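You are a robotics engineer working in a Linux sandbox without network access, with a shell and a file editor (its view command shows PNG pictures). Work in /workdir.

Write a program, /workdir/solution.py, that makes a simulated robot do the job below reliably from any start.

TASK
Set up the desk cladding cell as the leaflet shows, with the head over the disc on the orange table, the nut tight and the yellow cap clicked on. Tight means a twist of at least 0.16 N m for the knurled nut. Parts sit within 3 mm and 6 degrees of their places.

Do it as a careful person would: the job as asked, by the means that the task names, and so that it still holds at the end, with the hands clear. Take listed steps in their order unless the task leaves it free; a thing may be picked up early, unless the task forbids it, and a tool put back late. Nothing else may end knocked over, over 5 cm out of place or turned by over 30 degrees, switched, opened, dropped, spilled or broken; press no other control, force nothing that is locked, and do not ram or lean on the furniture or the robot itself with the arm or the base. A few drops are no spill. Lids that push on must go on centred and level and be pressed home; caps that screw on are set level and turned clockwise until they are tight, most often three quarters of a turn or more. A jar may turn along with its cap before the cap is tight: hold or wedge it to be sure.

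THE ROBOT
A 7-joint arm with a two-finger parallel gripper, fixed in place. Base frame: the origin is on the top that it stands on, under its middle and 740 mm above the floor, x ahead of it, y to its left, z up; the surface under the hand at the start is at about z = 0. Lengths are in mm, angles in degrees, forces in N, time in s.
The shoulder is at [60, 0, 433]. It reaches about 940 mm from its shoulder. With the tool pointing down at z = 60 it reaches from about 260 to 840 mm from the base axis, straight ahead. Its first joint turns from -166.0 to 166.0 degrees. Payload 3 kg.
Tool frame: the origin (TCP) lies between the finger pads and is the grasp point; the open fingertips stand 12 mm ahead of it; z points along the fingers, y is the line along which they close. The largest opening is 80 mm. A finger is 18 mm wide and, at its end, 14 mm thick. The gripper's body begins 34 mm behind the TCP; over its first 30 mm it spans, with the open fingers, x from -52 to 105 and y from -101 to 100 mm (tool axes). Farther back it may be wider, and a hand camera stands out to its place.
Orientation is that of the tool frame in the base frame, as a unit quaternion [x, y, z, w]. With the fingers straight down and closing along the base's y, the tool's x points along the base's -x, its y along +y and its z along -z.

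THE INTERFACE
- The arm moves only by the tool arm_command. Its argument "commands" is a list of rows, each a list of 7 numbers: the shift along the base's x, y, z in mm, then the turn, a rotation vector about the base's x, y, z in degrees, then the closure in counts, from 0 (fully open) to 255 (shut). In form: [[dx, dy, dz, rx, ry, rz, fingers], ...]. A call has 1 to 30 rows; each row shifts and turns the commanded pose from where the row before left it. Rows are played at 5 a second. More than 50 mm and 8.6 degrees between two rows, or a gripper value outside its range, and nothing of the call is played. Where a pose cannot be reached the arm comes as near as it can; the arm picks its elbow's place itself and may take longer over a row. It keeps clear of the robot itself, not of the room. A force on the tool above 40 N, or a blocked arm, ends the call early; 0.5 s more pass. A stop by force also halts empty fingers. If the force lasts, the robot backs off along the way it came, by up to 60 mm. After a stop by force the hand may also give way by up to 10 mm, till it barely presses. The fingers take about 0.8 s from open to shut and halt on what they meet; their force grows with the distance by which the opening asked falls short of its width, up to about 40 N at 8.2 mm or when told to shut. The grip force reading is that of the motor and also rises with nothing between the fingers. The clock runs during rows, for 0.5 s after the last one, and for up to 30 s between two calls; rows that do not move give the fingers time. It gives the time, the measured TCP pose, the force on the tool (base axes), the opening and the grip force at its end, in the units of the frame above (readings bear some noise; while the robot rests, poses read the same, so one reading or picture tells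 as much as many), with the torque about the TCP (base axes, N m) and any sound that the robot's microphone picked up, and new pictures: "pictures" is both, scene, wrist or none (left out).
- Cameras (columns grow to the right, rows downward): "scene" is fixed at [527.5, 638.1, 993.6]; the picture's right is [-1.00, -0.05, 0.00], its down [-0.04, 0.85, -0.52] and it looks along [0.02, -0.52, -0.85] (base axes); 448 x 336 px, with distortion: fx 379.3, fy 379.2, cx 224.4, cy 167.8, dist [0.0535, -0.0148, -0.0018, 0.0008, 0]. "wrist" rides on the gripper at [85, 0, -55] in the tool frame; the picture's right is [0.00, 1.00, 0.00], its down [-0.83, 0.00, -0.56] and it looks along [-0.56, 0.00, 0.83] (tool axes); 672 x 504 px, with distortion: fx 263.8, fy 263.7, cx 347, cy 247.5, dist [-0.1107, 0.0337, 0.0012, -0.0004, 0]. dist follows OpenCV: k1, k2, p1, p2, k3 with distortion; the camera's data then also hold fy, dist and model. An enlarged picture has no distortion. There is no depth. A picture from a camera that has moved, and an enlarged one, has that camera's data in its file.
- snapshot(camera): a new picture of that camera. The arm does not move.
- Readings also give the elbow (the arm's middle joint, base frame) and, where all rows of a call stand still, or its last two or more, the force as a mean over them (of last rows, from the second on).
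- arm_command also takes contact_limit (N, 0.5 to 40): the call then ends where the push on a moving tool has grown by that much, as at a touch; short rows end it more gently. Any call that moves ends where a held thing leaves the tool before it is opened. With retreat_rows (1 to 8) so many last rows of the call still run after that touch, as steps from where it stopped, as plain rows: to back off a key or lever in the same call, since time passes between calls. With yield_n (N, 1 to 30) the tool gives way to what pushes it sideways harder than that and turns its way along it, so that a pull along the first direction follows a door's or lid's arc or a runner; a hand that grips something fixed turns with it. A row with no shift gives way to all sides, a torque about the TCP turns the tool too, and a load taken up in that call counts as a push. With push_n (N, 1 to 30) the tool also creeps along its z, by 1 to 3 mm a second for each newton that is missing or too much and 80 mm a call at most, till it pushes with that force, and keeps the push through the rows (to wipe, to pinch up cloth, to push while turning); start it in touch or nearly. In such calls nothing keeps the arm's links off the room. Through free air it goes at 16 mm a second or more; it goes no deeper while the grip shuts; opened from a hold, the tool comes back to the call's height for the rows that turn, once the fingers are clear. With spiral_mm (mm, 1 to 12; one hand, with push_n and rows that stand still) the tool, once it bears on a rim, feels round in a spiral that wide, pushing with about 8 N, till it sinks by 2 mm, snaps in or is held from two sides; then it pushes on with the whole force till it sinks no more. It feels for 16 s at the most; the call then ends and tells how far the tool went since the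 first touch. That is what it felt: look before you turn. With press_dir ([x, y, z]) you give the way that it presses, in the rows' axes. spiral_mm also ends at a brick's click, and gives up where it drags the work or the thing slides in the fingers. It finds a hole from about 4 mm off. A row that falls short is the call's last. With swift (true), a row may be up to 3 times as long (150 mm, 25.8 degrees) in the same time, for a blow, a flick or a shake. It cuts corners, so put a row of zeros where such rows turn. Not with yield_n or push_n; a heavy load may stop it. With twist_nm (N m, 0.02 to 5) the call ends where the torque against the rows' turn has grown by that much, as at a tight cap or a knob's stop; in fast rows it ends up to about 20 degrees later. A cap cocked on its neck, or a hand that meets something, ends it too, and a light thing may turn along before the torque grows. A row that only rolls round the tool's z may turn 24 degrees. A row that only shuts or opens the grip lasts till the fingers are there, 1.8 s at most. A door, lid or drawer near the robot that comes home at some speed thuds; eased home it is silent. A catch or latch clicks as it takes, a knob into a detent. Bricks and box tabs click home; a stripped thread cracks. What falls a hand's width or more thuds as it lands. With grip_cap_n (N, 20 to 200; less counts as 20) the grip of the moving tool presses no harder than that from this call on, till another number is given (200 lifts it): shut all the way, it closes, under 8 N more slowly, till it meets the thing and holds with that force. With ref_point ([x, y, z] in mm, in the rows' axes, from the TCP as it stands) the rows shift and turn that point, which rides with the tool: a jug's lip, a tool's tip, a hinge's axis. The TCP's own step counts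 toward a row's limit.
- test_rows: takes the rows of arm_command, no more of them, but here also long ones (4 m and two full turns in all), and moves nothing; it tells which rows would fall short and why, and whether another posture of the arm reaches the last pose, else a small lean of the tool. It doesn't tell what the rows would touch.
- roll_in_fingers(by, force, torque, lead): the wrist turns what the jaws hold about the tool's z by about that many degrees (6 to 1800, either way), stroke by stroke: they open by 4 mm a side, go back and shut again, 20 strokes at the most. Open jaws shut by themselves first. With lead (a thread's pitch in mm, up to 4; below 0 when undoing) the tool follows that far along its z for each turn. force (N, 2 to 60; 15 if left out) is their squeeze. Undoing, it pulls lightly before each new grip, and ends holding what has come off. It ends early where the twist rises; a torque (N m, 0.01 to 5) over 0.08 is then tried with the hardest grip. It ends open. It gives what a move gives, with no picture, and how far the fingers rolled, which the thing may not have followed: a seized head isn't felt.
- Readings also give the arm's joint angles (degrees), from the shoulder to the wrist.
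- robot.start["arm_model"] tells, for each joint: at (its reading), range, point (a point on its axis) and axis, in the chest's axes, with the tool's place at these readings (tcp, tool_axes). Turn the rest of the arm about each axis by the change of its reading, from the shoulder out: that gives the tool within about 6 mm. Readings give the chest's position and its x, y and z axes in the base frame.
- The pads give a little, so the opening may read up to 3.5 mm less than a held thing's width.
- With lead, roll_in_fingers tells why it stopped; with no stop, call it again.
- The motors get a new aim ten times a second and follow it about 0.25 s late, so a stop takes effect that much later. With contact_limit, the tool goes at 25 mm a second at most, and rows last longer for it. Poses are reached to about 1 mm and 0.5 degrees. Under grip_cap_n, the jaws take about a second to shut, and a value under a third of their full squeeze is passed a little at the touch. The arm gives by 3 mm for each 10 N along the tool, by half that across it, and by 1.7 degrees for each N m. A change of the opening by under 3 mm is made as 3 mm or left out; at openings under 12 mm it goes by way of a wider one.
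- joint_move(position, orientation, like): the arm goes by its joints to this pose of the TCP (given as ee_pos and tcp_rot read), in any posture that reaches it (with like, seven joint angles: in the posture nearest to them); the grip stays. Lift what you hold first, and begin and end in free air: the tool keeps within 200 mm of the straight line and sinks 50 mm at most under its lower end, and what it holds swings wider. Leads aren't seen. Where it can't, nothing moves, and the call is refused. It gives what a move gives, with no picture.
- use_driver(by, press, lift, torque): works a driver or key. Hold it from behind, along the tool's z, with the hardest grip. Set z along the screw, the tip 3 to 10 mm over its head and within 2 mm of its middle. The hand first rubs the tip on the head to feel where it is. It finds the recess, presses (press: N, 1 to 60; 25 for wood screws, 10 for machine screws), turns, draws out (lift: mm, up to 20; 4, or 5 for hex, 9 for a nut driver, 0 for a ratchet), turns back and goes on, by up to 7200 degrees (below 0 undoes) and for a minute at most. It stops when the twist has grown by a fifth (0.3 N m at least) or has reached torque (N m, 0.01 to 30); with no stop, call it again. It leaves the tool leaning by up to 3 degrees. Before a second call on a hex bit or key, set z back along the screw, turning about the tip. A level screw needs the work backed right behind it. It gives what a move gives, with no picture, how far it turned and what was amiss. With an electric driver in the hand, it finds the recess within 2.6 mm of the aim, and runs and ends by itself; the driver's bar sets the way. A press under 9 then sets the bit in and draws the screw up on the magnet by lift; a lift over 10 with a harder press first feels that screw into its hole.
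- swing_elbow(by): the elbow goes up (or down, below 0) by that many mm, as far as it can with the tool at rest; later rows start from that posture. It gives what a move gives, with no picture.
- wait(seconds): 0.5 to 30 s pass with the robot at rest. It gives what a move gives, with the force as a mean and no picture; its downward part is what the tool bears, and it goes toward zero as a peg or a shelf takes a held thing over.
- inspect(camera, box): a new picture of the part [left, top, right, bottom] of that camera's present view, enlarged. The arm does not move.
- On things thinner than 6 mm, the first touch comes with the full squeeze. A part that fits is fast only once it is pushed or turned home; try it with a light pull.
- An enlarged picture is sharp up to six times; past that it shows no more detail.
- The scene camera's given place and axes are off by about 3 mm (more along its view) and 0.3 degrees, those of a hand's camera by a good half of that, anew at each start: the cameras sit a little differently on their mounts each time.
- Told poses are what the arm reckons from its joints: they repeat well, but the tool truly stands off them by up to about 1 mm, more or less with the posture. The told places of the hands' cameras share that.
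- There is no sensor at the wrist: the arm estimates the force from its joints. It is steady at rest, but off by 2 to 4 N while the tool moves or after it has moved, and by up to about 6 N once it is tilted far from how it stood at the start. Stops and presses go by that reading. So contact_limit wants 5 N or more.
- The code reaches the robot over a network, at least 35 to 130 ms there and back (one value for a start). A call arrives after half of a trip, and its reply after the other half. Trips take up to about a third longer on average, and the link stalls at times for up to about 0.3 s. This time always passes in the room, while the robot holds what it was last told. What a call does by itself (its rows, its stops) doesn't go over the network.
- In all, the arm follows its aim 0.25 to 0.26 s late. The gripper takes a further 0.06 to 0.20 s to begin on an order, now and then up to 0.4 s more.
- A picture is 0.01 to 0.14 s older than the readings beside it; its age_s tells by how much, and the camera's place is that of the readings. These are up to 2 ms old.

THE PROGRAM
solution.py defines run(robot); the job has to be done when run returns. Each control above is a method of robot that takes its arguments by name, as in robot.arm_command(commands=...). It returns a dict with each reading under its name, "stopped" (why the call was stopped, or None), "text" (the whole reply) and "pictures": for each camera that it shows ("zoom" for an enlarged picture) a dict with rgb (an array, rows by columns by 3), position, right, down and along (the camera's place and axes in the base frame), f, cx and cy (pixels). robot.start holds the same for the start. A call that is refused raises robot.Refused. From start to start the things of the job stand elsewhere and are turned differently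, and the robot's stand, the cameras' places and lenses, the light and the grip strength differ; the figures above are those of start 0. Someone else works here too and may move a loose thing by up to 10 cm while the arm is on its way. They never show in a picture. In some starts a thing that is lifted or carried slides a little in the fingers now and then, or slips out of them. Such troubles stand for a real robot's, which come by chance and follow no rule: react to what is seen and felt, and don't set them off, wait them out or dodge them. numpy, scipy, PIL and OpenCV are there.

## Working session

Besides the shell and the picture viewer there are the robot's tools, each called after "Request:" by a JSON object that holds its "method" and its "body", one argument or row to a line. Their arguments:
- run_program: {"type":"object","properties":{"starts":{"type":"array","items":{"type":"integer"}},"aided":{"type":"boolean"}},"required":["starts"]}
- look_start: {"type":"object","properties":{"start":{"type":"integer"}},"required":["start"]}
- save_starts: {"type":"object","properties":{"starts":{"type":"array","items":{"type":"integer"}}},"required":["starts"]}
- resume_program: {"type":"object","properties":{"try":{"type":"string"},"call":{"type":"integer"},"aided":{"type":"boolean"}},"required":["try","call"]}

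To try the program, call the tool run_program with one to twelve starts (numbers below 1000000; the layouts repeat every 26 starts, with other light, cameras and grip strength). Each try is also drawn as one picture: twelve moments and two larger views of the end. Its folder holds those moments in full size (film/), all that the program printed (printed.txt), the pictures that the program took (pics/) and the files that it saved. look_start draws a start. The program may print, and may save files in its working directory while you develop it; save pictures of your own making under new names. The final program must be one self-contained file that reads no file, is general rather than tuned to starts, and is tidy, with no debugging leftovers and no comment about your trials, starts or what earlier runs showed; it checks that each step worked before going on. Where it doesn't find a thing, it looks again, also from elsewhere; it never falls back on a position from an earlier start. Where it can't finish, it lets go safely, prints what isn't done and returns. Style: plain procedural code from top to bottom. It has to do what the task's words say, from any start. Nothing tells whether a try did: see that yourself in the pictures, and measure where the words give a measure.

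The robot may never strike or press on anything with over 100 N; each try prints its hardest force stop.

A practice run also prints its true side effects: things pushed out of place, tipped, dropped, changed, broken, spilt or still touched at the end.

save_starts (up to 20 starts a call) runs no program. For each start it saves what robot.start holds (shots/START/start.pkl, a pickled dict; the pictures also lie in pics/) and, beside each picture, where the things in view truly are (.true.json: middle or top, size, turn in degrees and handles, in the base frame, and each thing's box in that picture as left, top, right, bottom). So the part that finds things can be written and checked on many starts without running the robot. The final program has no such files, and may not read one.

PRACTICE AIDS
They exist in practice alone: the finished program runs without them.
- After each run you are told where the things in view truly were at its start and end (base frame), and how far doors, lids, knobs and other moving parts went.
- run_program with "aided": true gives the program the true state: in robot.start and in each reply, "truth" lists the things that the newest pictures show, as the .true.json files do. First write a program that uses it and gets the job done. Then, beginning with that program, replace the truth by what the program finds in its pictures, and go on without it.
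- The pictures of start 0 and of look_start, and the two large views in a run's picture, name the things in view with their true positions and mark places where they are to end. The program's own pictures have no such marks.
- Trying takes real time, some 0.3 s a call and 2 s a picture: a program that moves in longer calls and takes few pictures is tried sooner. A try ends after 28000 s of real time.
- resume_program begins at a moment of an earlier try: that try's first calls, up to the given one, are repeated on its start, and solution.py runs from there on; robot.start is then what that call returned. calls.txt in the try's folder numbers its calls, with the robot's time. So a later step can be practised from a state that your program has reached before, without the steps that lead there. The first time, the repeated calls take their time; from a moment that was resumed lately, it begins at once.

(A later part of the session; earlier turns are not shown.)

```bash
cd /workdir && cat src/40_pictures.py src/50_fitting.py
```

```text
# ---------------------------------------------------------------- pictures

def make_view(picture, camera=None):
    """A picture with its camera's pose T, corrected as far as that camera is known, and with what may hide things in it."""
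    T = pose(picture["position"], Rotation.from_matrix(
        np.stack([picture["right"], picture["down"], picture["along"]], 1)).as_matrix())
    rgb = np.asarray(picture["rgb"])
    view = SimpleNamespace(T=T, f=picture["f"], centre=np.array([picture["cx"], picture["cy"]]), lens=picture.get("dist"),
                           rgb=rgb, soft=cv2.GaussianBlur(rgb.astype(np.float32) + 20, (0, 0), 0.8),
                           in_front={}, mask=None, slack=0)
    view.level = np.percentile(view.soft.mean(2), 75)
    if camera == "wrist":
        view.tool = pose(S.tool[:3, 3], T[:3, :3] @ S.mount[:3, :3].T)
        view.T = view.tool @ S.mount @ nudge(S.mount_error)
        view.in_front = {"hand": (PALM + fingers(S.opening), view.tool)}
    if camera == "scene":
        view.tool, view.T, view.slack = S.tool, S.cameras["scene"].T, 0.3
        view.in_front = {"hand": (HAND + fingers(S.opening), S.tool), **arm_solids()}
    if S.held:
        view.in_front[S.held] = SHAPES[S.held], view.tool @ S.in_hand
    dbg_view(view)  #DBG
    return view


def project(view, points):
    local = unapply(view.T, points)
    flat = local[..., :2] / np.maximum(local[..., 2:], 1e-3)
    if view.lens is not None:
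        k1, k2, p1, p2 = view.lens[:4]
        x, y = flat[..., 0], flat[..., 1]
        r2 = np.minimum(x * x + y * y, 6)
        gain = 1 + k1 * r2 + k2 * r2 * r2
        flat = np.stack([x * gain + 2 * p1 * x * y + p2 * (r2 + 2 * x * x),
                         y * gain + p1 * (r2 + 2 * y * y) + 2 * p2 * x * y], -1)
    return view.centre + view.f * flat


def in_picture(view, pixels, border=3):
    return ((pixels > border) & (pixels < np.array(view.rgb.shape[1::-1]) - 1 - border)).all(-1)


def sample(image, pixels):
    """An image's values at any array of pixel places."""
    flat = pixels.reshape(-1, 2).astype(np.float32)
    grid = np.concatenate([flat, np.zeros((-len(flat) % 2048, 2), np.float32)]).reshape(-1, 2048, 2)
    values = cv2.remap(image, grid, None, cv2.INTER_LINEAR, borderMode=cv2.BORDER_REPLICATE)
    return values.reshape(grid.size // 2, -1)[:len(flat)].reshape(pixels.shape[:-1] + (-1,))


def enlarged(camera, frame):
    return make_view(S.robot.inspect(camera=camera, box=np.round(frame).astype(int).tolist())["pictures"]["zoom"], camera)


def close_up(points, margin=0, camera="wrist"):
    """A new view, enlarged round some points."""
    S.cameras["wrist"].T = S.tool @ S.mount
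    whole = S.cameras[camera]
    size = np.array(whole.rgb.shape[1::-1])
    pixels = np.clip(project(whole, points), 0, size)
    spare = margin * whole.f / np.linalg.norm(np.mean(points, 0) - whole.T[:3, 3])
    half = size / 2 * np.clip(((np.ptp(pixels, axis=0) + 2 * spare + 8) / size).max(), 1 / 6, 0.98)
    centre = np.clip((pixels.min(0) + pixels.max(0)) / 2, half, size - half)
    return enlarged(camera, np.concatenate([centre - half, centre + half]))


def look_down(spot, height, ground, face=None):
    """Takes the hand's camera over a spot, or as near as the arm gets; or to one side, to see a face that points so."""
    tools, costs = [], []
    inward = unit((S.shoulder - spot) * [1, 1, 0])
    for back, side in product((-160, -80, 0, 80, 160, 240, 320), [0] if face is None else (-150, 0, 150)):
        shift = back * inward + side * np.cross(Z, inward)
        eye = np.array([*spot[:2], height]) + shift
        for yaw in range(0, 360, 45):
            R = swing(-Z, unit(spot - eye)) @ turn(Z, yaw) @ turn(Y, 16) @ DOWN
            tools.append(pose(eye - R @ S.mount[:3, 3], R))
            costs.append(np.linalg.norm(shift) / 60 + (0 if face is None else max(0, 140 - abs(shift @ face)) / 15))
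    joints, effort = postures(np.array(tools), ground)
    cost = costs + effort + 0.3 * np.abs(joints - S.joints).max(1)
    cost[headroom(ground.roomy, np.array(tools), carried_points()) < 25] = np.inf
    if not np.isfinite(cost.min()):
        raise Trouble("the camera can't be taken there")
    travel(tools[cost.argmin()], joints[cost.argmin()], ground)


def overview():
    """A view, enlarged twice, of what lies ahead of the fingers."""
    width, height = S.cameras["wrist"].rgb.shape[1::-1]
    return enlarged("wrist", [width / 4, height / 14, 3 * width / 4, height / 14 + height / 2])


def begin(robot):
    S.robot, S.held, S.closure, S.mount_error = robot, None, 0, np.zeros(6)
    S.things, S.seated, S.heard = {"stand": pose()}, {}, ""
    S.chance = np.random.default_rng(0)
    learn_arm(robot.start)
    note(robot.start)
    S.aim = S.tool
    S.cameras = {name: make_view(picture) for name, picture in robot.start["pictures"].items()}
    S.mount = np.linalg.inv(S.tool) @ S.cameras["wrist"].T




# ---------------------------------------------------------------- fitting solids to pictures

def in_sight(view, name, points):
    """Which points lie in the picture with no other known thing in front of them."""
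    eye = view.T[:3, 3]
    pixels = project(view, points)
    keep = in_picture(view, pixels)
    if view.mask is not None and keep.any():
        keep &= sample(view.mask, pixels)[:, 0] > 0.5
    ignored = SHEETS + ROOM + [S.held] + (FIXED if name in FIXED else ["cell"])
    others = {other: (SHAPES[other], T) for other, T in S.things.items() if other not in ignored}
    for other, (shape, T) in {**others, **view.in_front}.items():
        if other != name and keep.any():
            ray, offset = unit(points - eye), apply(T, middle(shape)) - eye
            near = keep & (np.linalg.norm(np.cross(ray, offset), axis=1) < radius(shape) + 1)
            keep[near] = ~hidden(shape, unapply(T, points[near]), unapply(T, eye))
    return keep


def edges_in_view(view, name, T):
    """The edges of a thing that a view should show. Of a sheet only the outline counts."""
    shape, eye = SHAPES[name], unapply(T, view.T[:3, 3])
    points, directions = edges(shape, eye, np.clip(radius(shape) / 25, 1, 4))
    keep = in_sight(view, name, apply(T, points))
    if name in SHEETS:
        outward = points - middle(shape)
        on_face = np.abs(outward) > skin(shape, 6).max(0) - middle(shape) - 0.01
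        keep &= (on_face & (outward * (eye - points) > 0)).sum(1) < 2
    return points[keep], directions[keep]


def copies(name, views):
    """Copies of the views to fit a thing to. A sheet is also told from the bright rails behind it by hue alone."""
    return [SimpleNamespace(**{**vars(view), "soft": soft, "first": view.T}) for view in views
            for soft in ([view.soft / view.soft.sum(2, keepdims=True)] if name in SHEETS else []) + [view.soft]]


def edge_offsets(view, points, directions, reach):
    """For each edge point: the way across the edge, how far that way the picture's edge lies, and its clearness."""
    across = unit(np.cross(points - view.T[:3, 3], directions))
    pitch = max(np.median(unapply(view.T, points)[:, 2]) / view.f, reach / 25, 0.12)
    reach = max(reach, 1.5 * pitch)
    steps = pitch * np.arange(-int(reach / pitch) - 2, int(reach / pitch) + 3)
    here = project(view, points)
    sideways, along = project(view, points + across) - here, project(view, points + directions * 1.5 * pitch) - here
    profile = sum(sample(view.soft, (here + k * along)[:, None] + steps[:, None] * sideways[:, None]) for k in (-1, 0, 1))
    slope = np.linalg.norm(profile[:, 2:] - profile[:, :-2], axis=2) / profile.mean((1, 2))[:, None]
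    before, peak, after, steps = slope[:, :-2], slope[:, 1:-1], slope[:, 2:], steps[2:-2]
    score = (peak >= before) * (peak > after) * (peak > 0.045) * np.minimum(peak, 0.4) * np.exp(-3 * (steps / reach) ** 2)
    best = np.arange(len(points)), score.argmax(1)
    between = 0.5 * (before - after)[best] / (before - 2 * peak + after - 1e-6)[best]
    offset = steps[best[1]] + pitch * np.clip(between, -0.5, 0.5)
    return across, offset, (score[best] > 0) * np.minimum(peak[best] / 0.12, 1) / (1 + (2.5 * offset / reach) ** 2) ** 2


def levers(points, across, centre):
    """How the edges move across themselves with a shift and with a turn, in degrees, about a centre."""
    return np.concatenate([across, np.radians(np.cross(points - centre, across))], 1)


def fit(name, guess, views, doubt, reach=4, axes=np.eye(3), slack=0.15, mount_doubt=0.001):
    """The pose T that best explains the views, with the share and the surplus length of edges that they confirm.

    doubt tells how far the guess may be off in shifts along, and turns about, the given axes. Each view's
    camera may be off by the slack, and all of them alike by mount_doubt; that error is given too.
    """
    views, frame = copies(name, views), np.kron(np.eye(2), axes)
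    camera_doubt = np.kron([max(slack, view.slack) for view in views] + [mount_doubt], [1, 1, 1, 0.1, 0.1, 0.1])
    prior = block_diag(np.diag(camera_doubt ** -2.0), frame @ np.diag(np.asarray(doubt, float) ** -2) @ frame.T)
    centre, steps, T = apply(guess, middle(SHAPES[name])), np.zeros((len(views) + 2, 6)), guess
    for k, reach in enumerate(np.geomspace(reach, 0.7, 9 if reach < 7 else 15)):
        if k % 3 == 0:
            outlines = [edges_in_view(view, name, T) for view in views]
        normal, pull, shown = prior.copy(), -prior @ steps.ravel(), []
        for i, (view, (points, directions)) in enumerate(zip(views, outlines)):
            if len(points) > 20:
                world = apply(T, points)
                across, offset, weight = edge_offsets(view, world, directions @ T[:3, :3].T, reach)
                shown.append(np.sqrt(weight))
                J = np.zeros((len(points), len(steps), 6))
                J[:, i] = J[:, -2] = -levers(unapply(view.T, world), across @ view.T[:3, :3], 0)
                J[:, -1] = levers(world, across, centre + steps[-1, :3])
                J, weight = J.reshape(len(points), -1), 2 * weight / max(reach, 1)
                normal, pull = normal + J.T @ (J * weight[:, None]), pull + J.T @ (weight * offset)
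        steps += np.linalg.solve(normal, pull).reshape(-1, 6)
        T = about(centre, steps[-1]) @ guess
        for view, step in zip(views, steps):
            view.T = view.first @ nudge(step + steps[-2])
    newest = shown[-1].mean() if shown else 0
    shown = np.concatenate(shown + [np.zeros(5)])
    return SimpleNamespace(T=T, share=shown.mean(), newest=newest, surplus=(shown - 0.45).sum(), mount_error=steps[-2])


def scan(name, T, views, frame, spans, count=3):
    """The poses near T whose edges match the views best. Spans list shifts along, and turns about, a frame's axes."""
    steps = np.array(list(product(*map(np.atleast_1d, spans))), float)
    turns, score = turn(steps[:, 3:], 1).astype(np.float32), np.zeros(len(steps))
    for view in copies(name, views):
        points, directions = edges_in_view(view, name, T)
        some = slice(None, None, 1 + len(points) // 200)
        points, directions = apply(T, points[some]), directions[some] @ T[:3, :3].T
        across = 0.9 * unit(np.cross(points - view.T[:3, 3], directions))
        view.T = np.linalg.inv(frame) @ view.T
        for first in range(0, len(steps) * (len(points) > 20), 2000):
            batch = slice(first, first + 2000)
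            a, b = (sample(view.soft, project(view, unapply(frame, points + side) @ turns[batch].transpose(0, 2, 1)
                                              + steps[batch, None, :3])) for side in (across, -across))
            score[batch] += np.minimum(np.linalg.norm(a - b, axis=2) / (a + b).sum(2), 0.06).mean(1)
    found, leverage = [], np.repeat([1, np.radians(radius(SHAPES[name]))], 3)
    for _ in range(count):
        best = steps[score.argmax()]
        found.append(frame @ nudge(best) @ np.linalg.inv(frame) @ T)
        score[np.linalg.norm((steps - best) * leverage, axis=1) < 3] = -1
    return found


def tint(values):
    """Redness and blueness of logarithmic colours."""
    return values[..., 0] - values[..., 1], values[..., 2] - values[..., 1]


def colour_fits(name, T, views):
    """Whether the views show the part's colour where it would stand."""
    shape, colours = SHAPES[name], []
    surface = skin(shape, 4)[np.abs(distance(shape, skin(shape, 4))) < 0.2]
    for view in views:
        points = apply(T, surface[~hidden(shape, surface, unapply(T, view.T[:3, 3]))])
        points = points[in_sight(view, name, points)]
        if len(points):
            colours.append(np.log(sample(view.soft, project(view, points)) / view.level))
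    if not colours:
        return False
    colour = np.median(np.concatenate(colours), 0)
    log("      colour", name, np.array([*tint(colour), colour.mean()])) if DBG.colour else 0  #DBG
    return all(low <= value <= high for value, (low, high) in zip([*tint(colour), colour.mean()], COLOURS[name]))


def register(views, name, doubt):
    """Corrects the pose of views from the scene's camera by a thing whose own pose is known."""
    place, span, results = S.things[name], np.arange(-3 * doubt, 3.1 * doubt, 0.75), []
    for seen in scan(name, place, views, views[0].T, [span, span, 0, 0, 0, 0]):
        T = place @ np.linalg.inv(seen) @ views[0].T
        shifted = [SimpleNamespace(**{**vars(view), "T": T, "slack": 0}) for view in views]
        result = fit(name, place, shifted, [0.01] * 6, 2, slack=0.01, mount_doubt=doubt)
        results.append((result.share, T @ nudge(result.mount_error)))
    share, T = max(results, key=lambda result: result[0])
    log("register", name, share, unapply(T, S.things[name][:3, 3]) - unapply(views[0].T, S.things[name][:3, 3]), [round(float(r[0]), 2) for r in results])  #DBG
    if share > 0.4:
        for view in views:
            view.T = T


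# ---------------------------------------------------------------- searching

def resting(name, rotation, spot=(0, 0)):
    """The pose of a part that lies on the desk, turned so, with its middle over a spot."""
    centre = rotation @ middle(SHAPES[name])
    return pose([spot[0] - centre[0], spot[1] - centre[1], -(skin(SHAPES[name], 2) @ rotation[2]).min()], rotation)


def uncovered(view, without):
    """The view, with a mask of the pixels in which no known thing stands."""
    mask = np.pad(np.ones(np.subtract(view.rgb.shape[:2], 8), np.float32), 4)
    solids = {name: (SHAPES[name], T) for name, T in S.things.items() if name not in without}
    for shape, T in {**solids, **view.in_front}.values():
        for piece in shape:
            points = apply(T, skin((piece[:-1] + (False,),), 12))
            points = points[unapply(view.T, points)[:, 2] > 0.3 * np.linalg.norm(points - view.T[:3, 3], axis=1)]
            if len(points):
                cv2.fillConvexPoly(mask, cv2.convexHull(project(view, points).astype(np.int32)), 0)
    return SimpleNamespace(**{**vars(view), "mask": cv2.erode(mask, np.ones((7, 7)))})


def edge_map(views, places):
    """The edges that the views show on a level grid of places, as complex numbers."""
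    total, weights = 0, 1e-6
    for view in views:
        pixels, rays = project(view, places), unit(view.T[:3, 3] - places)
        blur = 0.7 * view.f / (view.T[2, 3] - places[0, 0, 2])
        flat = np.log(sample(cv2.GaussianBlur(view.soft, (0, 0), blur), pixels))
        field = ((cv2.Scharr(flat, -1, 0, 1) - 1j * cv2.Scharr(flat, -1, 1, 0)) ** 2).sum(2) / 32 ** 2
        weight = sample(view.mask, pixels)[..., 0] * (rays @ view.T[:3, 2] < 0) * rays[..., 2] ** 10
        total, weights = total + weight * field / (np.abs(field) + 0.06 ** 2), weights + weight
    return gaussian_filter(total / weights, 0.6).astype(np.complex64)


def likely_poses(name, stance, views, spot, spread):
    """Poses round a spot at which the upper edges of a thing in this stance match the views, the best first."""
    points, directions = edges(SHAPES[name], unapply(stance, Z * 1e5), 1.5)
    points, directions = apply(stance, points), directions @ stance[:3, :3].T
    height = np.percentile(points[:, 2], 55)
    keep = (np.abs(points[:, 2] - height) < 14) & (np.abs(directions[:, 2]) < 0.7)
    points, directions = points[keep] @ [1, 1j, 0], directions[keep] @ [1, 1j, 0]
    span = np.arange(-spread, spread, 2.0)
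    places = np.stack(np.broadcast_arrays(spot[0] + span, spot[1] + span[:, None], height), -1)
    spectrum = fft2(edge_map(views, places))
    standing = name in ROUND and abs(stance[2, 2]) > 0.99
    yaws = np.linspace(0, 360, 1 if standing else 24 + int(np.abs(points).max()), endpoint=False)
    scores = []
    for spin in np.exp(1j * np.radians(yaws)):
        pattern, at = np.zeros(spectrum.shape, np.complex64), np.round(points * spin / 2)
        np.add.at(pattern, (at.imag.astype(int), at.real.astype(int)), (directions * spin) ** 2 / len(points))
        scores.append(ifft2(spectrum * fft2(pattern).conj()).real)
    best, which = np.max(scores, 0), np.argmax(scores, 0)
    peaks = np.argwhere((best > 0.2) & (best == cv2.dilate(best, np.ones((7, 7)))))
    peaks = sorted(map(tuple, peaks), key=lambda peak: -best[peak])
    DBG.scores = [best[peak] for peak in peaks]  #DBG
    return [pose(places[peak] * [1, 1, 0], turn(Z, yaws[which[peak]])) @ stance for peak in peaks[:30]]


def clashes(name, T):
    points = apply(T, skin(SHAPES[name], 8))
    return any((distance(SHAPES[other], unapply(place, points)) < -1.5).mean() > 0.3
               for other, place in S.things.items() if other not in (name, S.held))


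def settle(name, guess, views, masked):
    """The best fit near a rough guess. It has to hold both with and without the edges of other things."""
    lean, centre = 0.3 if guess[2, 2] > 0.99 else 5, apply(guess, middle(SHAPES[name]))

    def refined(T):
        return fit(name, T, masked, [8, 8, lean if len(views) > 1 else 0.3, lean, lean, 8], 5, slack=0.7)

    best = refined(guess)
    if best.share > 0.27 and abs(guess[2, 2]) < 0.99:
        others = [refined(about(centre, [0, 0, 0, 0, 0, yaw]) @ guess) for yaw in (-12, 12, 180)]
        best = max(best, refined(best.T), *others, key=lambda result: result.surplus)
    if best.share > 0.35:
        best = min(best, fit(name, best.T, views, [0.1] * 6, 2, slack=0.7), key=lambda result: result.share)
    log("   cand", name, apply(best.T, middle(SHAPES[name])), "tilt", round(angle(best.T[:3, 2], Z)), round(best.share, 2), round(best.surplus), np.array(DBG.scores[:3]))  #DBG
    return best


def search(name, views, spot, spread, floors):
    """Fits of a part anywhere round a spot, the best first."""
    found = []
    for floor, under in floors:
        support = height_map([other for other in S.things if other not in under]).wide
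        around = spot + spread * np.stack(np.meshgrid(np.linspace(-1, 1, 60), np.linspace(-1, 1, 60), 0), -1)
        for rest in (RESTS[name] + LEANING.get(name, [])) * int(support[map_index(around)].max() > floor - 3):
            masked = [uncovered(view, (name, *under, "holder" if rest == UPRIGHT else "")) for view in views]
            guesses = (T for T in likely_poses(name, lifted(resting(name, turn(rest, 1)), floor), masked, spot, spread)
                       if support[map_index(apply(T, middle(SHAPES[name])))] > floor - 3
                       and colour_fits(name, T, views) and not clashes(name, T))
            results = [settle(name, T, views, masked) for T in islice(guesses, 3)]
            found += [result for result in results if result.share > 0.36 and colour_fits(name, result.T, views)]
            found.sort(key=lambda result: -result.surplus)
            if found and is_plain(found[0]):
                return found
    return found


def is_plain(result):
    return result.T[2, 2] > 0.99 and result.share > 0.52 and result.surplus > 20


def find_leaflet(views):
    """Tries poses behind the holder for the one whose outline parts warm paper from what is round it."""
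    shifts = np.stack(np.meshgrid(np.arange(130, 330, 6), np.arange(200, 480, 8), 0), -1).reshape(-1, 1, 3)
    foot, side = np.linspace(-200, 200, 20), np.linspace(10, 200, 8)
    best, guess = -np.inf, None
    for yaw in np.arange(-21, 22, 1.5):
        lean, score = pose(rotation=turn(Z, yaw) @ turn(Y, 27)), 0
        rims = np.array([[(0, y, inset) for y in foot] + [(0, s * (210 - inset), z) for z in side for s in (-1, 1)]
                         for inset in (4, -5)])
        points = apply(S.things["cell"], apply(lean, rims)[:, None] + shifts)
        for view in views:
            pixels = project(view, points)
            inner, outer = np.log(sample(view.soft, pixels)) @ [1, 0, -0.6]
            score = score + (np.clip(inner - outer, -0.1, 0.1) * in_picture(view, pixels).all(0)).sum(1)
        if score.max() > best:
            best, guess = score.max(), S.things["cell"] @ pose(shifts[score.argmax(), 0]) @ lean
    return fit("leaflet", guess, views, [5, 5, 0.1, 0.1, 0.1, 1], slack=0.7).T


def orange_spot(view):
    """Where the largest orange patch of a view lies if it is the cell's table, or None."""
    redness, blueness = tint(np.log(view.soft))
    count, _, stats, centres = cv2.connectedComponentsWithStats(((redness > 0.4) & (blueness < -0.1)).astype(np.uint8))
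    if count < 2:
        return None
    largest = 1 + stats[1:, cv2.CC_STAT_AREA].argmax()
    ray = view.T[:3, :3] @ [*((centres[largest] - view.centre) / view.f), 1]
    depth = (44 - view.T[2, 3]) / min(ray[2], -0.1)
    return view.T[:3, 3] + ray * depth if stats[largest, cv2.CC_STAT_AREA] * (depth / view.f) ** 2 > 2500 else None


def find_cell(view):
    spot = orange_spot(view)
    guesses = [] if spot is None else likely_poses("cell", pose(), [uncovered(view, FIXED)], spot, 200)
    results = [fit("cell", T, [view], [9, 9, 0.3, 0.3, 0.3, 5], 6, slack=2) for T in guesses[:3]]
    log("cell", spot, [(round(r.share, 2), round(r.surplus)) for r in results], DBG.scores[:4])  #DBG
    return max((r for r in results if r.share > 0.5), key=lambda r: r.surplus, default=None)
```

```bash
cd /workdir && cat src/60_planning.py src/05_debug.py
```

```text
# ---------------------------------------------------------------- choosing grasps

@lru_cache(None)
def grasps(name):
    """The tool poses in a part's frame that hold it, each with the jaws' width and a cost."""
    found, points = [], skin(SHAPES[name], 4)
    for x, y, z, spin, width, cost in GRIPS[name]:
        for lean in range(-170, 181, 10):
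            tool = pose([x, y, z], turn(Z, spin) @ turn(Y, lean) @ DOWN) @ pose(-PAD * Z)
            if distance(HAND, unapply(tool, points)).min() > 4:
                found.append((tool, width, cost))
    return [np.array(column) for column in zip(*found)]


def variants(name, T):
    """The poses of a part that look the same as this one."""
    spins = np.array([0] if name == "arm" else range(0, 360, 15) if name in ROUND else [0, 180])
    if name in ROUND and abs(T[2, 2]) < 0.98:
        spins = np.degrees(np.arctan2(T[2, 1], T[2, 0])) + np.array([0, 180])
    return np.array([T @ pose(rotation=turn(Z, spin)) for spin in spins])


def alike(name, T, near):
    """The variant of a part's pose that is turned most like another pose."""
    if name in ROUND:
        return pose(T[:3, 3], swing(near[:3, 2], T[:3, 2]) @ near[:3, :3])
    return min(variants(name, T), key=lambda other: np.linalg.norm(rotation_between(other, near)))


def seat_pose(seat):
    return S.things[seat.host] @ seat.at if seat.host else seat.at


def stances(name, seat):
    """The poses that a part may have in the fingers at a seat. A sheet may be taken, and a little less put, askew."""
    stands = variants(name, seat_pose(seat))
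    if name in SHEETS:
        pivot, tilts = (Z * 0, (0, -4, 4)) if seat.host else (Z * (SHAPES[name][0][4] - 9), range(-25, 26, 5))
        return np.concatenate([stands @ about(pivot, [0, 0, 0, tilt, 0, 0]) for tilt in tilts])
    return stands


def options_at(name, seat, ground, choice=None):
    """For each grasp, the best way to stand at a seat with it: its cost, the part's pose, a drop, and joint angles."""
    holds, widths, hold_costs = choice or grasps(name)
    stands = stances(name, seat)
    tools = stands[:, None] @ holds
    cost, drop, joints = np.full(tools.shape[:2], np.inf), np.zeros(tools.shape[:2]), np.zeros(tools.shape[:2] + (7,))
    askew = np.abs(tools[..., 2, 1])
    usable = (tools[..., 2, 2] < (-0.995 if seat is SEATS["nut"] else -0.42)) & ((askew < 0.15) | (name in SHEETS))
    usable &= (hold_costs < ROUGH) | (seat.host is None)
    for width in set(widths):
        chosen = usable & (widths == width)
        jaws = np.concatenate([skin(fingers(width + room), 3) for room in (1, JAW_ROOM)])
        tight, wide = (np.minimum(headroom(heights, tools[chosen], jaws), headroom(heights, tools[chosen], skin(HAND, 7)) - 3)
                       for heights in (ground.tight, ground.wide))
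        drop[chosen] = np.maximum(0, 1.4 - tight)
        cost[chosen] = np.where(drop[chosen] > seat.drop, np.inf, drop[chosen] / 10 + 1.2 * (wide < tight - 3) * (wide < 1))
    lean = np.arccos(np.clip(-tools[..., 2, 2], -1, 1))
    cost += lean + 2 * lean ** 2 + 12 * askew * (name in SHEETS)
    chosen = np.isfinite(cost)
    if chosen.any():
        joints[chosen], effort = postures(tools[chosen], ground, seat.depth + 50)
        cost[chosen] += effort
    best = cost.argmin(0), np.arange(len(holds))
    return SimpleNamespace(seat=seat, cost=cost[best], stand=stands[best[0]], drop=drop[best], joints=joints[best])


def free_spot(ground):
    """A place on the desk with room round it, at an easy distance from the robot."""
    spots = apply(S.things["cell"], np.stack(np.meshgrid(range(-240, 121, 10), range(130, 561, 10), 0), -1).reshape(-1, 3))
    room = 2 * cv2.distanceTransform((ground.bare < 1).astype(np.uint8), cv2.DIST_L2, 5)[map_index(spots)]
    reach = np.linalg.norm(spots[:, :2] - S.shoulder[:2], axis=1)
    return spots[np.argmax(np.minimum(room, 125) - 0.35 * np.maximum(np.abs(reach - 520) - 50, 0))]


def stopovers(name, ground):
    """Seats at which a part can be put down, to be taken anew."""
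    if name in SHEETS:
        return [seat for seat in IN_RACK if ground.tight[map_index(seat_pose(seat)[:3, 3])] < 40]
    spot = free_spot(ground)
    rests = [ON_CONE, TIP_UP] if name == "nozzle" else [rest for rest in RESTS[name] if rest != ON_HEAD]
    turns = [turn(Z, yaw) @ turn(rest, 1) for rest in rests
             for yaw in range(0, 1 if name in ROUND and rest == UPRIGHT else 360, 45)]
    return [IN_TUBE] * (name == "nozzle") + [Seat(None, resting(name, rotation, spot), 0, 0) for rotation in turns]


def overhung(name, without):
    """Whether another loose part lies on this one."""
    above = height_map([other for other in S.things if other not in LOOSE or other in (name, *without, *S.seated)])
    points = apply(S.things[name], skin(SHAPES[name], 3))
    return (above.bare[map_index(points)] > points[:, 2].max() + 2).any()


def plan(name, seat, doubts=0, without=()):
    """The first move of the cheapest way to bring a part to a seat, or None. Doubts are extra costs of its grasps."""
    ground, here = height_map((name, *without)), S.things[name]
    holds, widths, hold_costs = choice = [column.copy() for column in grasps(name)]
    if S.held:
        holds[S.grasp] = np.linalg.inv(S.in_hand)
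    elif name not in S.seated and overhung(name, without):
        return None
    source = Seat(None, here, S.seated[name].depth if name in S.seated else 20, 0)
    stops = [options_at(name, place, ground, choice) for place in (source, seat)]
    stops[0].cost = np.where(np.arange(len(holds)) == S.grasp, 0, np.inf) if S.held else stops[0].cost + doubts
    stops[1].cost += doubts
    if (stops[0].cost + stops[1].cost + hold_costs).min() > REGRASP:
        stops += [options_at(name, place, ground, choice) for place in stopovers(name, ground)]
    costs = np.array([stop.cost for stop in stops])
    moves = costs[:, None] + costs + hold_costs + REGRASP
    rest_of_way = np.where(np.arange(len(stops)) == 1, 0, np.inf)
    for _ in stops:
        rest_of_way[2:] = (moves.min(2) + rest_of_way).min(1)[2:]
    total = moves[0] + rest_of_way[:, None]
    if not np.isfinite(total.min()):
        return None
    to, k = np.unravel_index(total.argmin(), total.shape)
    ends = [SimpleNamespace(seat=stop.seat, stance=np.linalg.inv(seat_pose(stop.seat)) @ stop.stand[k], drop=stop.drop[k],
                            joints=stop.joints[k]) for stop in (stops[0], stops[to])]
    log("plan", name, "to", ends[1].seat.host, "final" if to == 1 else "stopover", "cost", total.min() - REGRASP, stops[0].cost[k], stops[to].cost[k], "grip", apply(holds[k], PAD * Z), "leans", [round(angle(-Z, (seat_pose(e.seat) @ e.stance @ holds[k])[:3, 2])) for e in ends], "askew", [round(90 - angle(-Z, (seat_pose(e.seat) @ e.stance @ holds[k])[:3, 1])) for e in ends], "drop", ends[1].drop)  #DBG
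    return SimpleNamespace(name=name, grasp=k, hold=holds[k], width=widths[k], source=ends[0], target=ends[1])


def corridors(points, ground):
    """The headings and lengths by which a part can slide over the desk, each with the room that it gains."""
    low, tall = (2 * cv2.distanceTransform((ground.bare < height).astype(np.uint8), cv2.DIST_L2, 5) for height in (1, 45))
    room, lengths = np.minimum(low, 30) + np.minimum(tall, 130) / 2, np.arange(0, 101, 5)
    for heading in range(0, 360, 5):
        moved = points + lengths[:, None, None] * (turn(Z, heading) @ X)
        rubbing = (moved[..., 2] + 3 < ground.bare[map_index(moved)]).sum(1)
        merit = room[map_index(moved)].mean(1) - np.abs(np.linalg.norm(moved[:, 0, :2] - S.shoulder[:2], axis=1) - 520) / 15
        for k in 8, 14, 20:
            if rubbing[:k + 1].max() <= rubbing[0] + 2 and merit[k] > merit[0] + 3:
                yield heading, lengths[k], merit[k] - merit[0]


def strokes_to_try(points, ground):
    """Ways to push a part, the simplest first: the heading, the length, four turns of the tool, its opening and its height."""
    plain = product(corridors(points, ground), range(0, 360, 90), [0], range(-25, 26, 5), (-0.1, 0.1), (0, 78), [3.5])
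    strokes = np.array([(*way, *rest) for way, *rest in plain]).reshape(-1, 9)
    varied = strokes + S.chance.normal(size=strokes.shape) * [0, 0, 0, 0, 7, 10, 12, 0, 0]
    varied[:, 8] += S.chance.random(len(varied)) ** 2 * 0.4 * np.ptp(points[:, 2])
    strokes = np.concatenate([strokes, varied])
    costs = np.abs(strokes[:, 4:]) @ [1 / 3, 1 / 5, 1 / 3, 1 / 40, 1] - strokes[:, 2]
    return np.delete(strokes[costs.argsort()], 2, 1)


def plan_push(name):
    """A stroke of the fingers that pushes a part into the open: its two ends, joint angles and an opening; or None."""
    ground, crowded, hand = height_map([name]), height_map(), skin(HAND, 9)
    points, centre = apply(S.things[name], skin(SHAPES[name], 5)), apply(S.things[name], middle(SHAPES[name]))
    foot, top = max(points[:, 2].min(), 0), points[:, 2].max()
    for margin, stroke in product(("tight", "bare"), strokes_to_try(points, ground)):
        heading, length, spin, skew, lean, askew, opening, tip = stroke
        way, R = turn(Z, heading) @ X, turn(Z, heading + spin + skew) @ turn(Y, lean) @ turn(X, askew) @ DOWN
        jaws = skin(fingers(opening), 4)
        finger = jaws[(jaws[:, 1] * R[2, 1] <= 0) | (opening == 0)] @ R.T
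        low = finger[finger[:, 2] - finger[:, 2].min() < top - foot - tip]
        front = low[low @ way > (low @ way).max() - 3].mean(0)
        rear = centre + way * (((points - centre) @ way).min() - 3)
        tools = np.tile(pose([*(rear - front)[:2], foot + tip - finger[:, 2].min()], R), (25, 1, 1))
        tools[:, :3, 3] += np.linspace(-4, length + 2, 25)[:, None] * way
        checks = (crowded, tools[:1], hand), (crowded, tools[:1], jaws), (ground, tools, jaws), (ground, tools, hand)
        if all(headroom(getattr(heights, margin), *what).min() > 2 for heights, *what in checks):
            joints, effort = postures(tools[[0, -1]], ground, 70)
            if effort.max() < 6 and np.abs(joints[0] - joints[1]).max() < 1:
                log("push", name, tools[0, :3, 3], tools[-1, :3, 3], margin, stroke, effort)  #DBG
                return tools[0], tools[-1], joints[0], opening


def hemmed_in_later(name):
    """Whether the parts that go on before this one would leave no way to take it."""
    if name not in S.things or np.linalg.norm(unapply(S.things["cell"], S.things[name][:3, 3])[:2]) > 240:
        return False
    now = dict(S.things)
    for other in LOOSE[:LOOSE.index(name)]:
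        S.things[other] = seat_pose(SEATS[other])
    ground = height_map([other for other in LOOSE[LOOSE.index(name):]])
    S.things = now
    return np.isinf(options_at(name, Seat(None, now[name], 20, 0), ground).cost).all()
# ---- debugging aids, left out of the final build
import os, pickle, time
np.set_printoptions(precision=2, suppress=True, linewidth=220)
DBG = SimpleNamespace(file=None, t0=time.time(), truth={}, sim=0, n=0, quiet=False, colour=False, save=True)
def log(*a):
    if DBG.quiet: return
    if DBG.file is None: DBG.file = open("log.txt", "w")
    print(f"[{DBG.sim:.0f}s {time.time()-DBG.t0:.0f}r]", *[round(float(x), 2) if isinstance(x, (float, np.floating)) else x for x in a], file=DBG.file, flush=True)
def dbg_reply(r):
    DBG.sim = r["time"]; DBG.n += 1
    odd = [l for l in r["text"].split("\n") if l.split(":")[0] not in ("time", "ee_pos", "tcp_rot", "force", "moment", "opening", "grip_force", "joint angles", "elbow", "chest position", "chest axes", "joints allow a turn about the tool's z of", "mean force", "stops so far")]
    log("   .", r["ee_pos"], "F", r["force"], "op", r["opening"], r["grip_force"], "q", np.round(r["joint angles"]).astype(int), *odd)
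    seen = {}; DBG.latest = r.get("truth", [])
    for t in r.get("truth", []):
        k = t["name"]; seen[k] = seen.get(k, 0) + 1; k += str(seen[k])
        old = DBG.truth.get(k)
        if old and "panel" not in k and (np.linalg.norm(np.subtract(old["centre"], t["centre"])) > 1.5 or abs(old["tilt"] - t["tilt"]) > 1):
            log("      truth", t["name"], t["centre"], "yaw", t["yaw"], "tilt", t["tilt"])
        DBG.truth[k] = t
def dump(name, what):
    pickle.dump(what, open(name + ".pkl", "wb"))


def dbg_view(view):
    if DBG.quiet or not DBG.save: return
    DBG.views = getattr(DBG, "views", 0) + 1
    d = {k: v for k, v in vars(view).items() if k != "soft"}
    d["rgb"] = cv2.imencode(".png", d["rgb"])[1]
    dump(f"view{DBG.views:03d}", dict(view=d, things=dict(S.things), held=S.held, in_hand=getattr(S, "in_hand", None), opening=S.opening, mount_error=S.mount_error, seated={k: tuple(v) for k, v in S.seated.items()}))
    log("      view", DBG.views)


TRUE_NAMES = dict(disc="workpiece", block="die", collar="collar", arm="head arm", nut="nut", nozzle="nozzle", body="body", lens="lens", cap="dust", guard="guard")
def dbg_true(name, T):
    c = apply(T, middle(SHAPES[name]))
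    ts = [t for t in getattr(DBG, "latest", []) if TRUE_NAMES.get(name, "panel") in t["name"]]
    if not ts: return "unseen"
    t = min(ts, key=lambda t: np.linalg.norm(t["centre"] - c))
    return f"TRUE-EST {np.round(t['centre'] - c, 1)} tilt {t['tilt']}/{angle(T[:3, 2], Z):.1f}"
def dbg_final():
    seen = []
    for cam in "scene", "wrist":
        S.robot.snapshot(camera=cam); note(S.robot.wait(seconds=0.5)); seen += DBG.latest
    DBG.latest, ideal, out = seen, dict(S.things), []
    for name, seat in SEATS.items():
        ideal[name] = ideal[seat.host] @ seat.at
        out.append(name + " " + dbg_true(name, ideal[name]).replace("TRUE-EST ", "").split("/")[0])
    log("FINAL", "; ".join(out))
```

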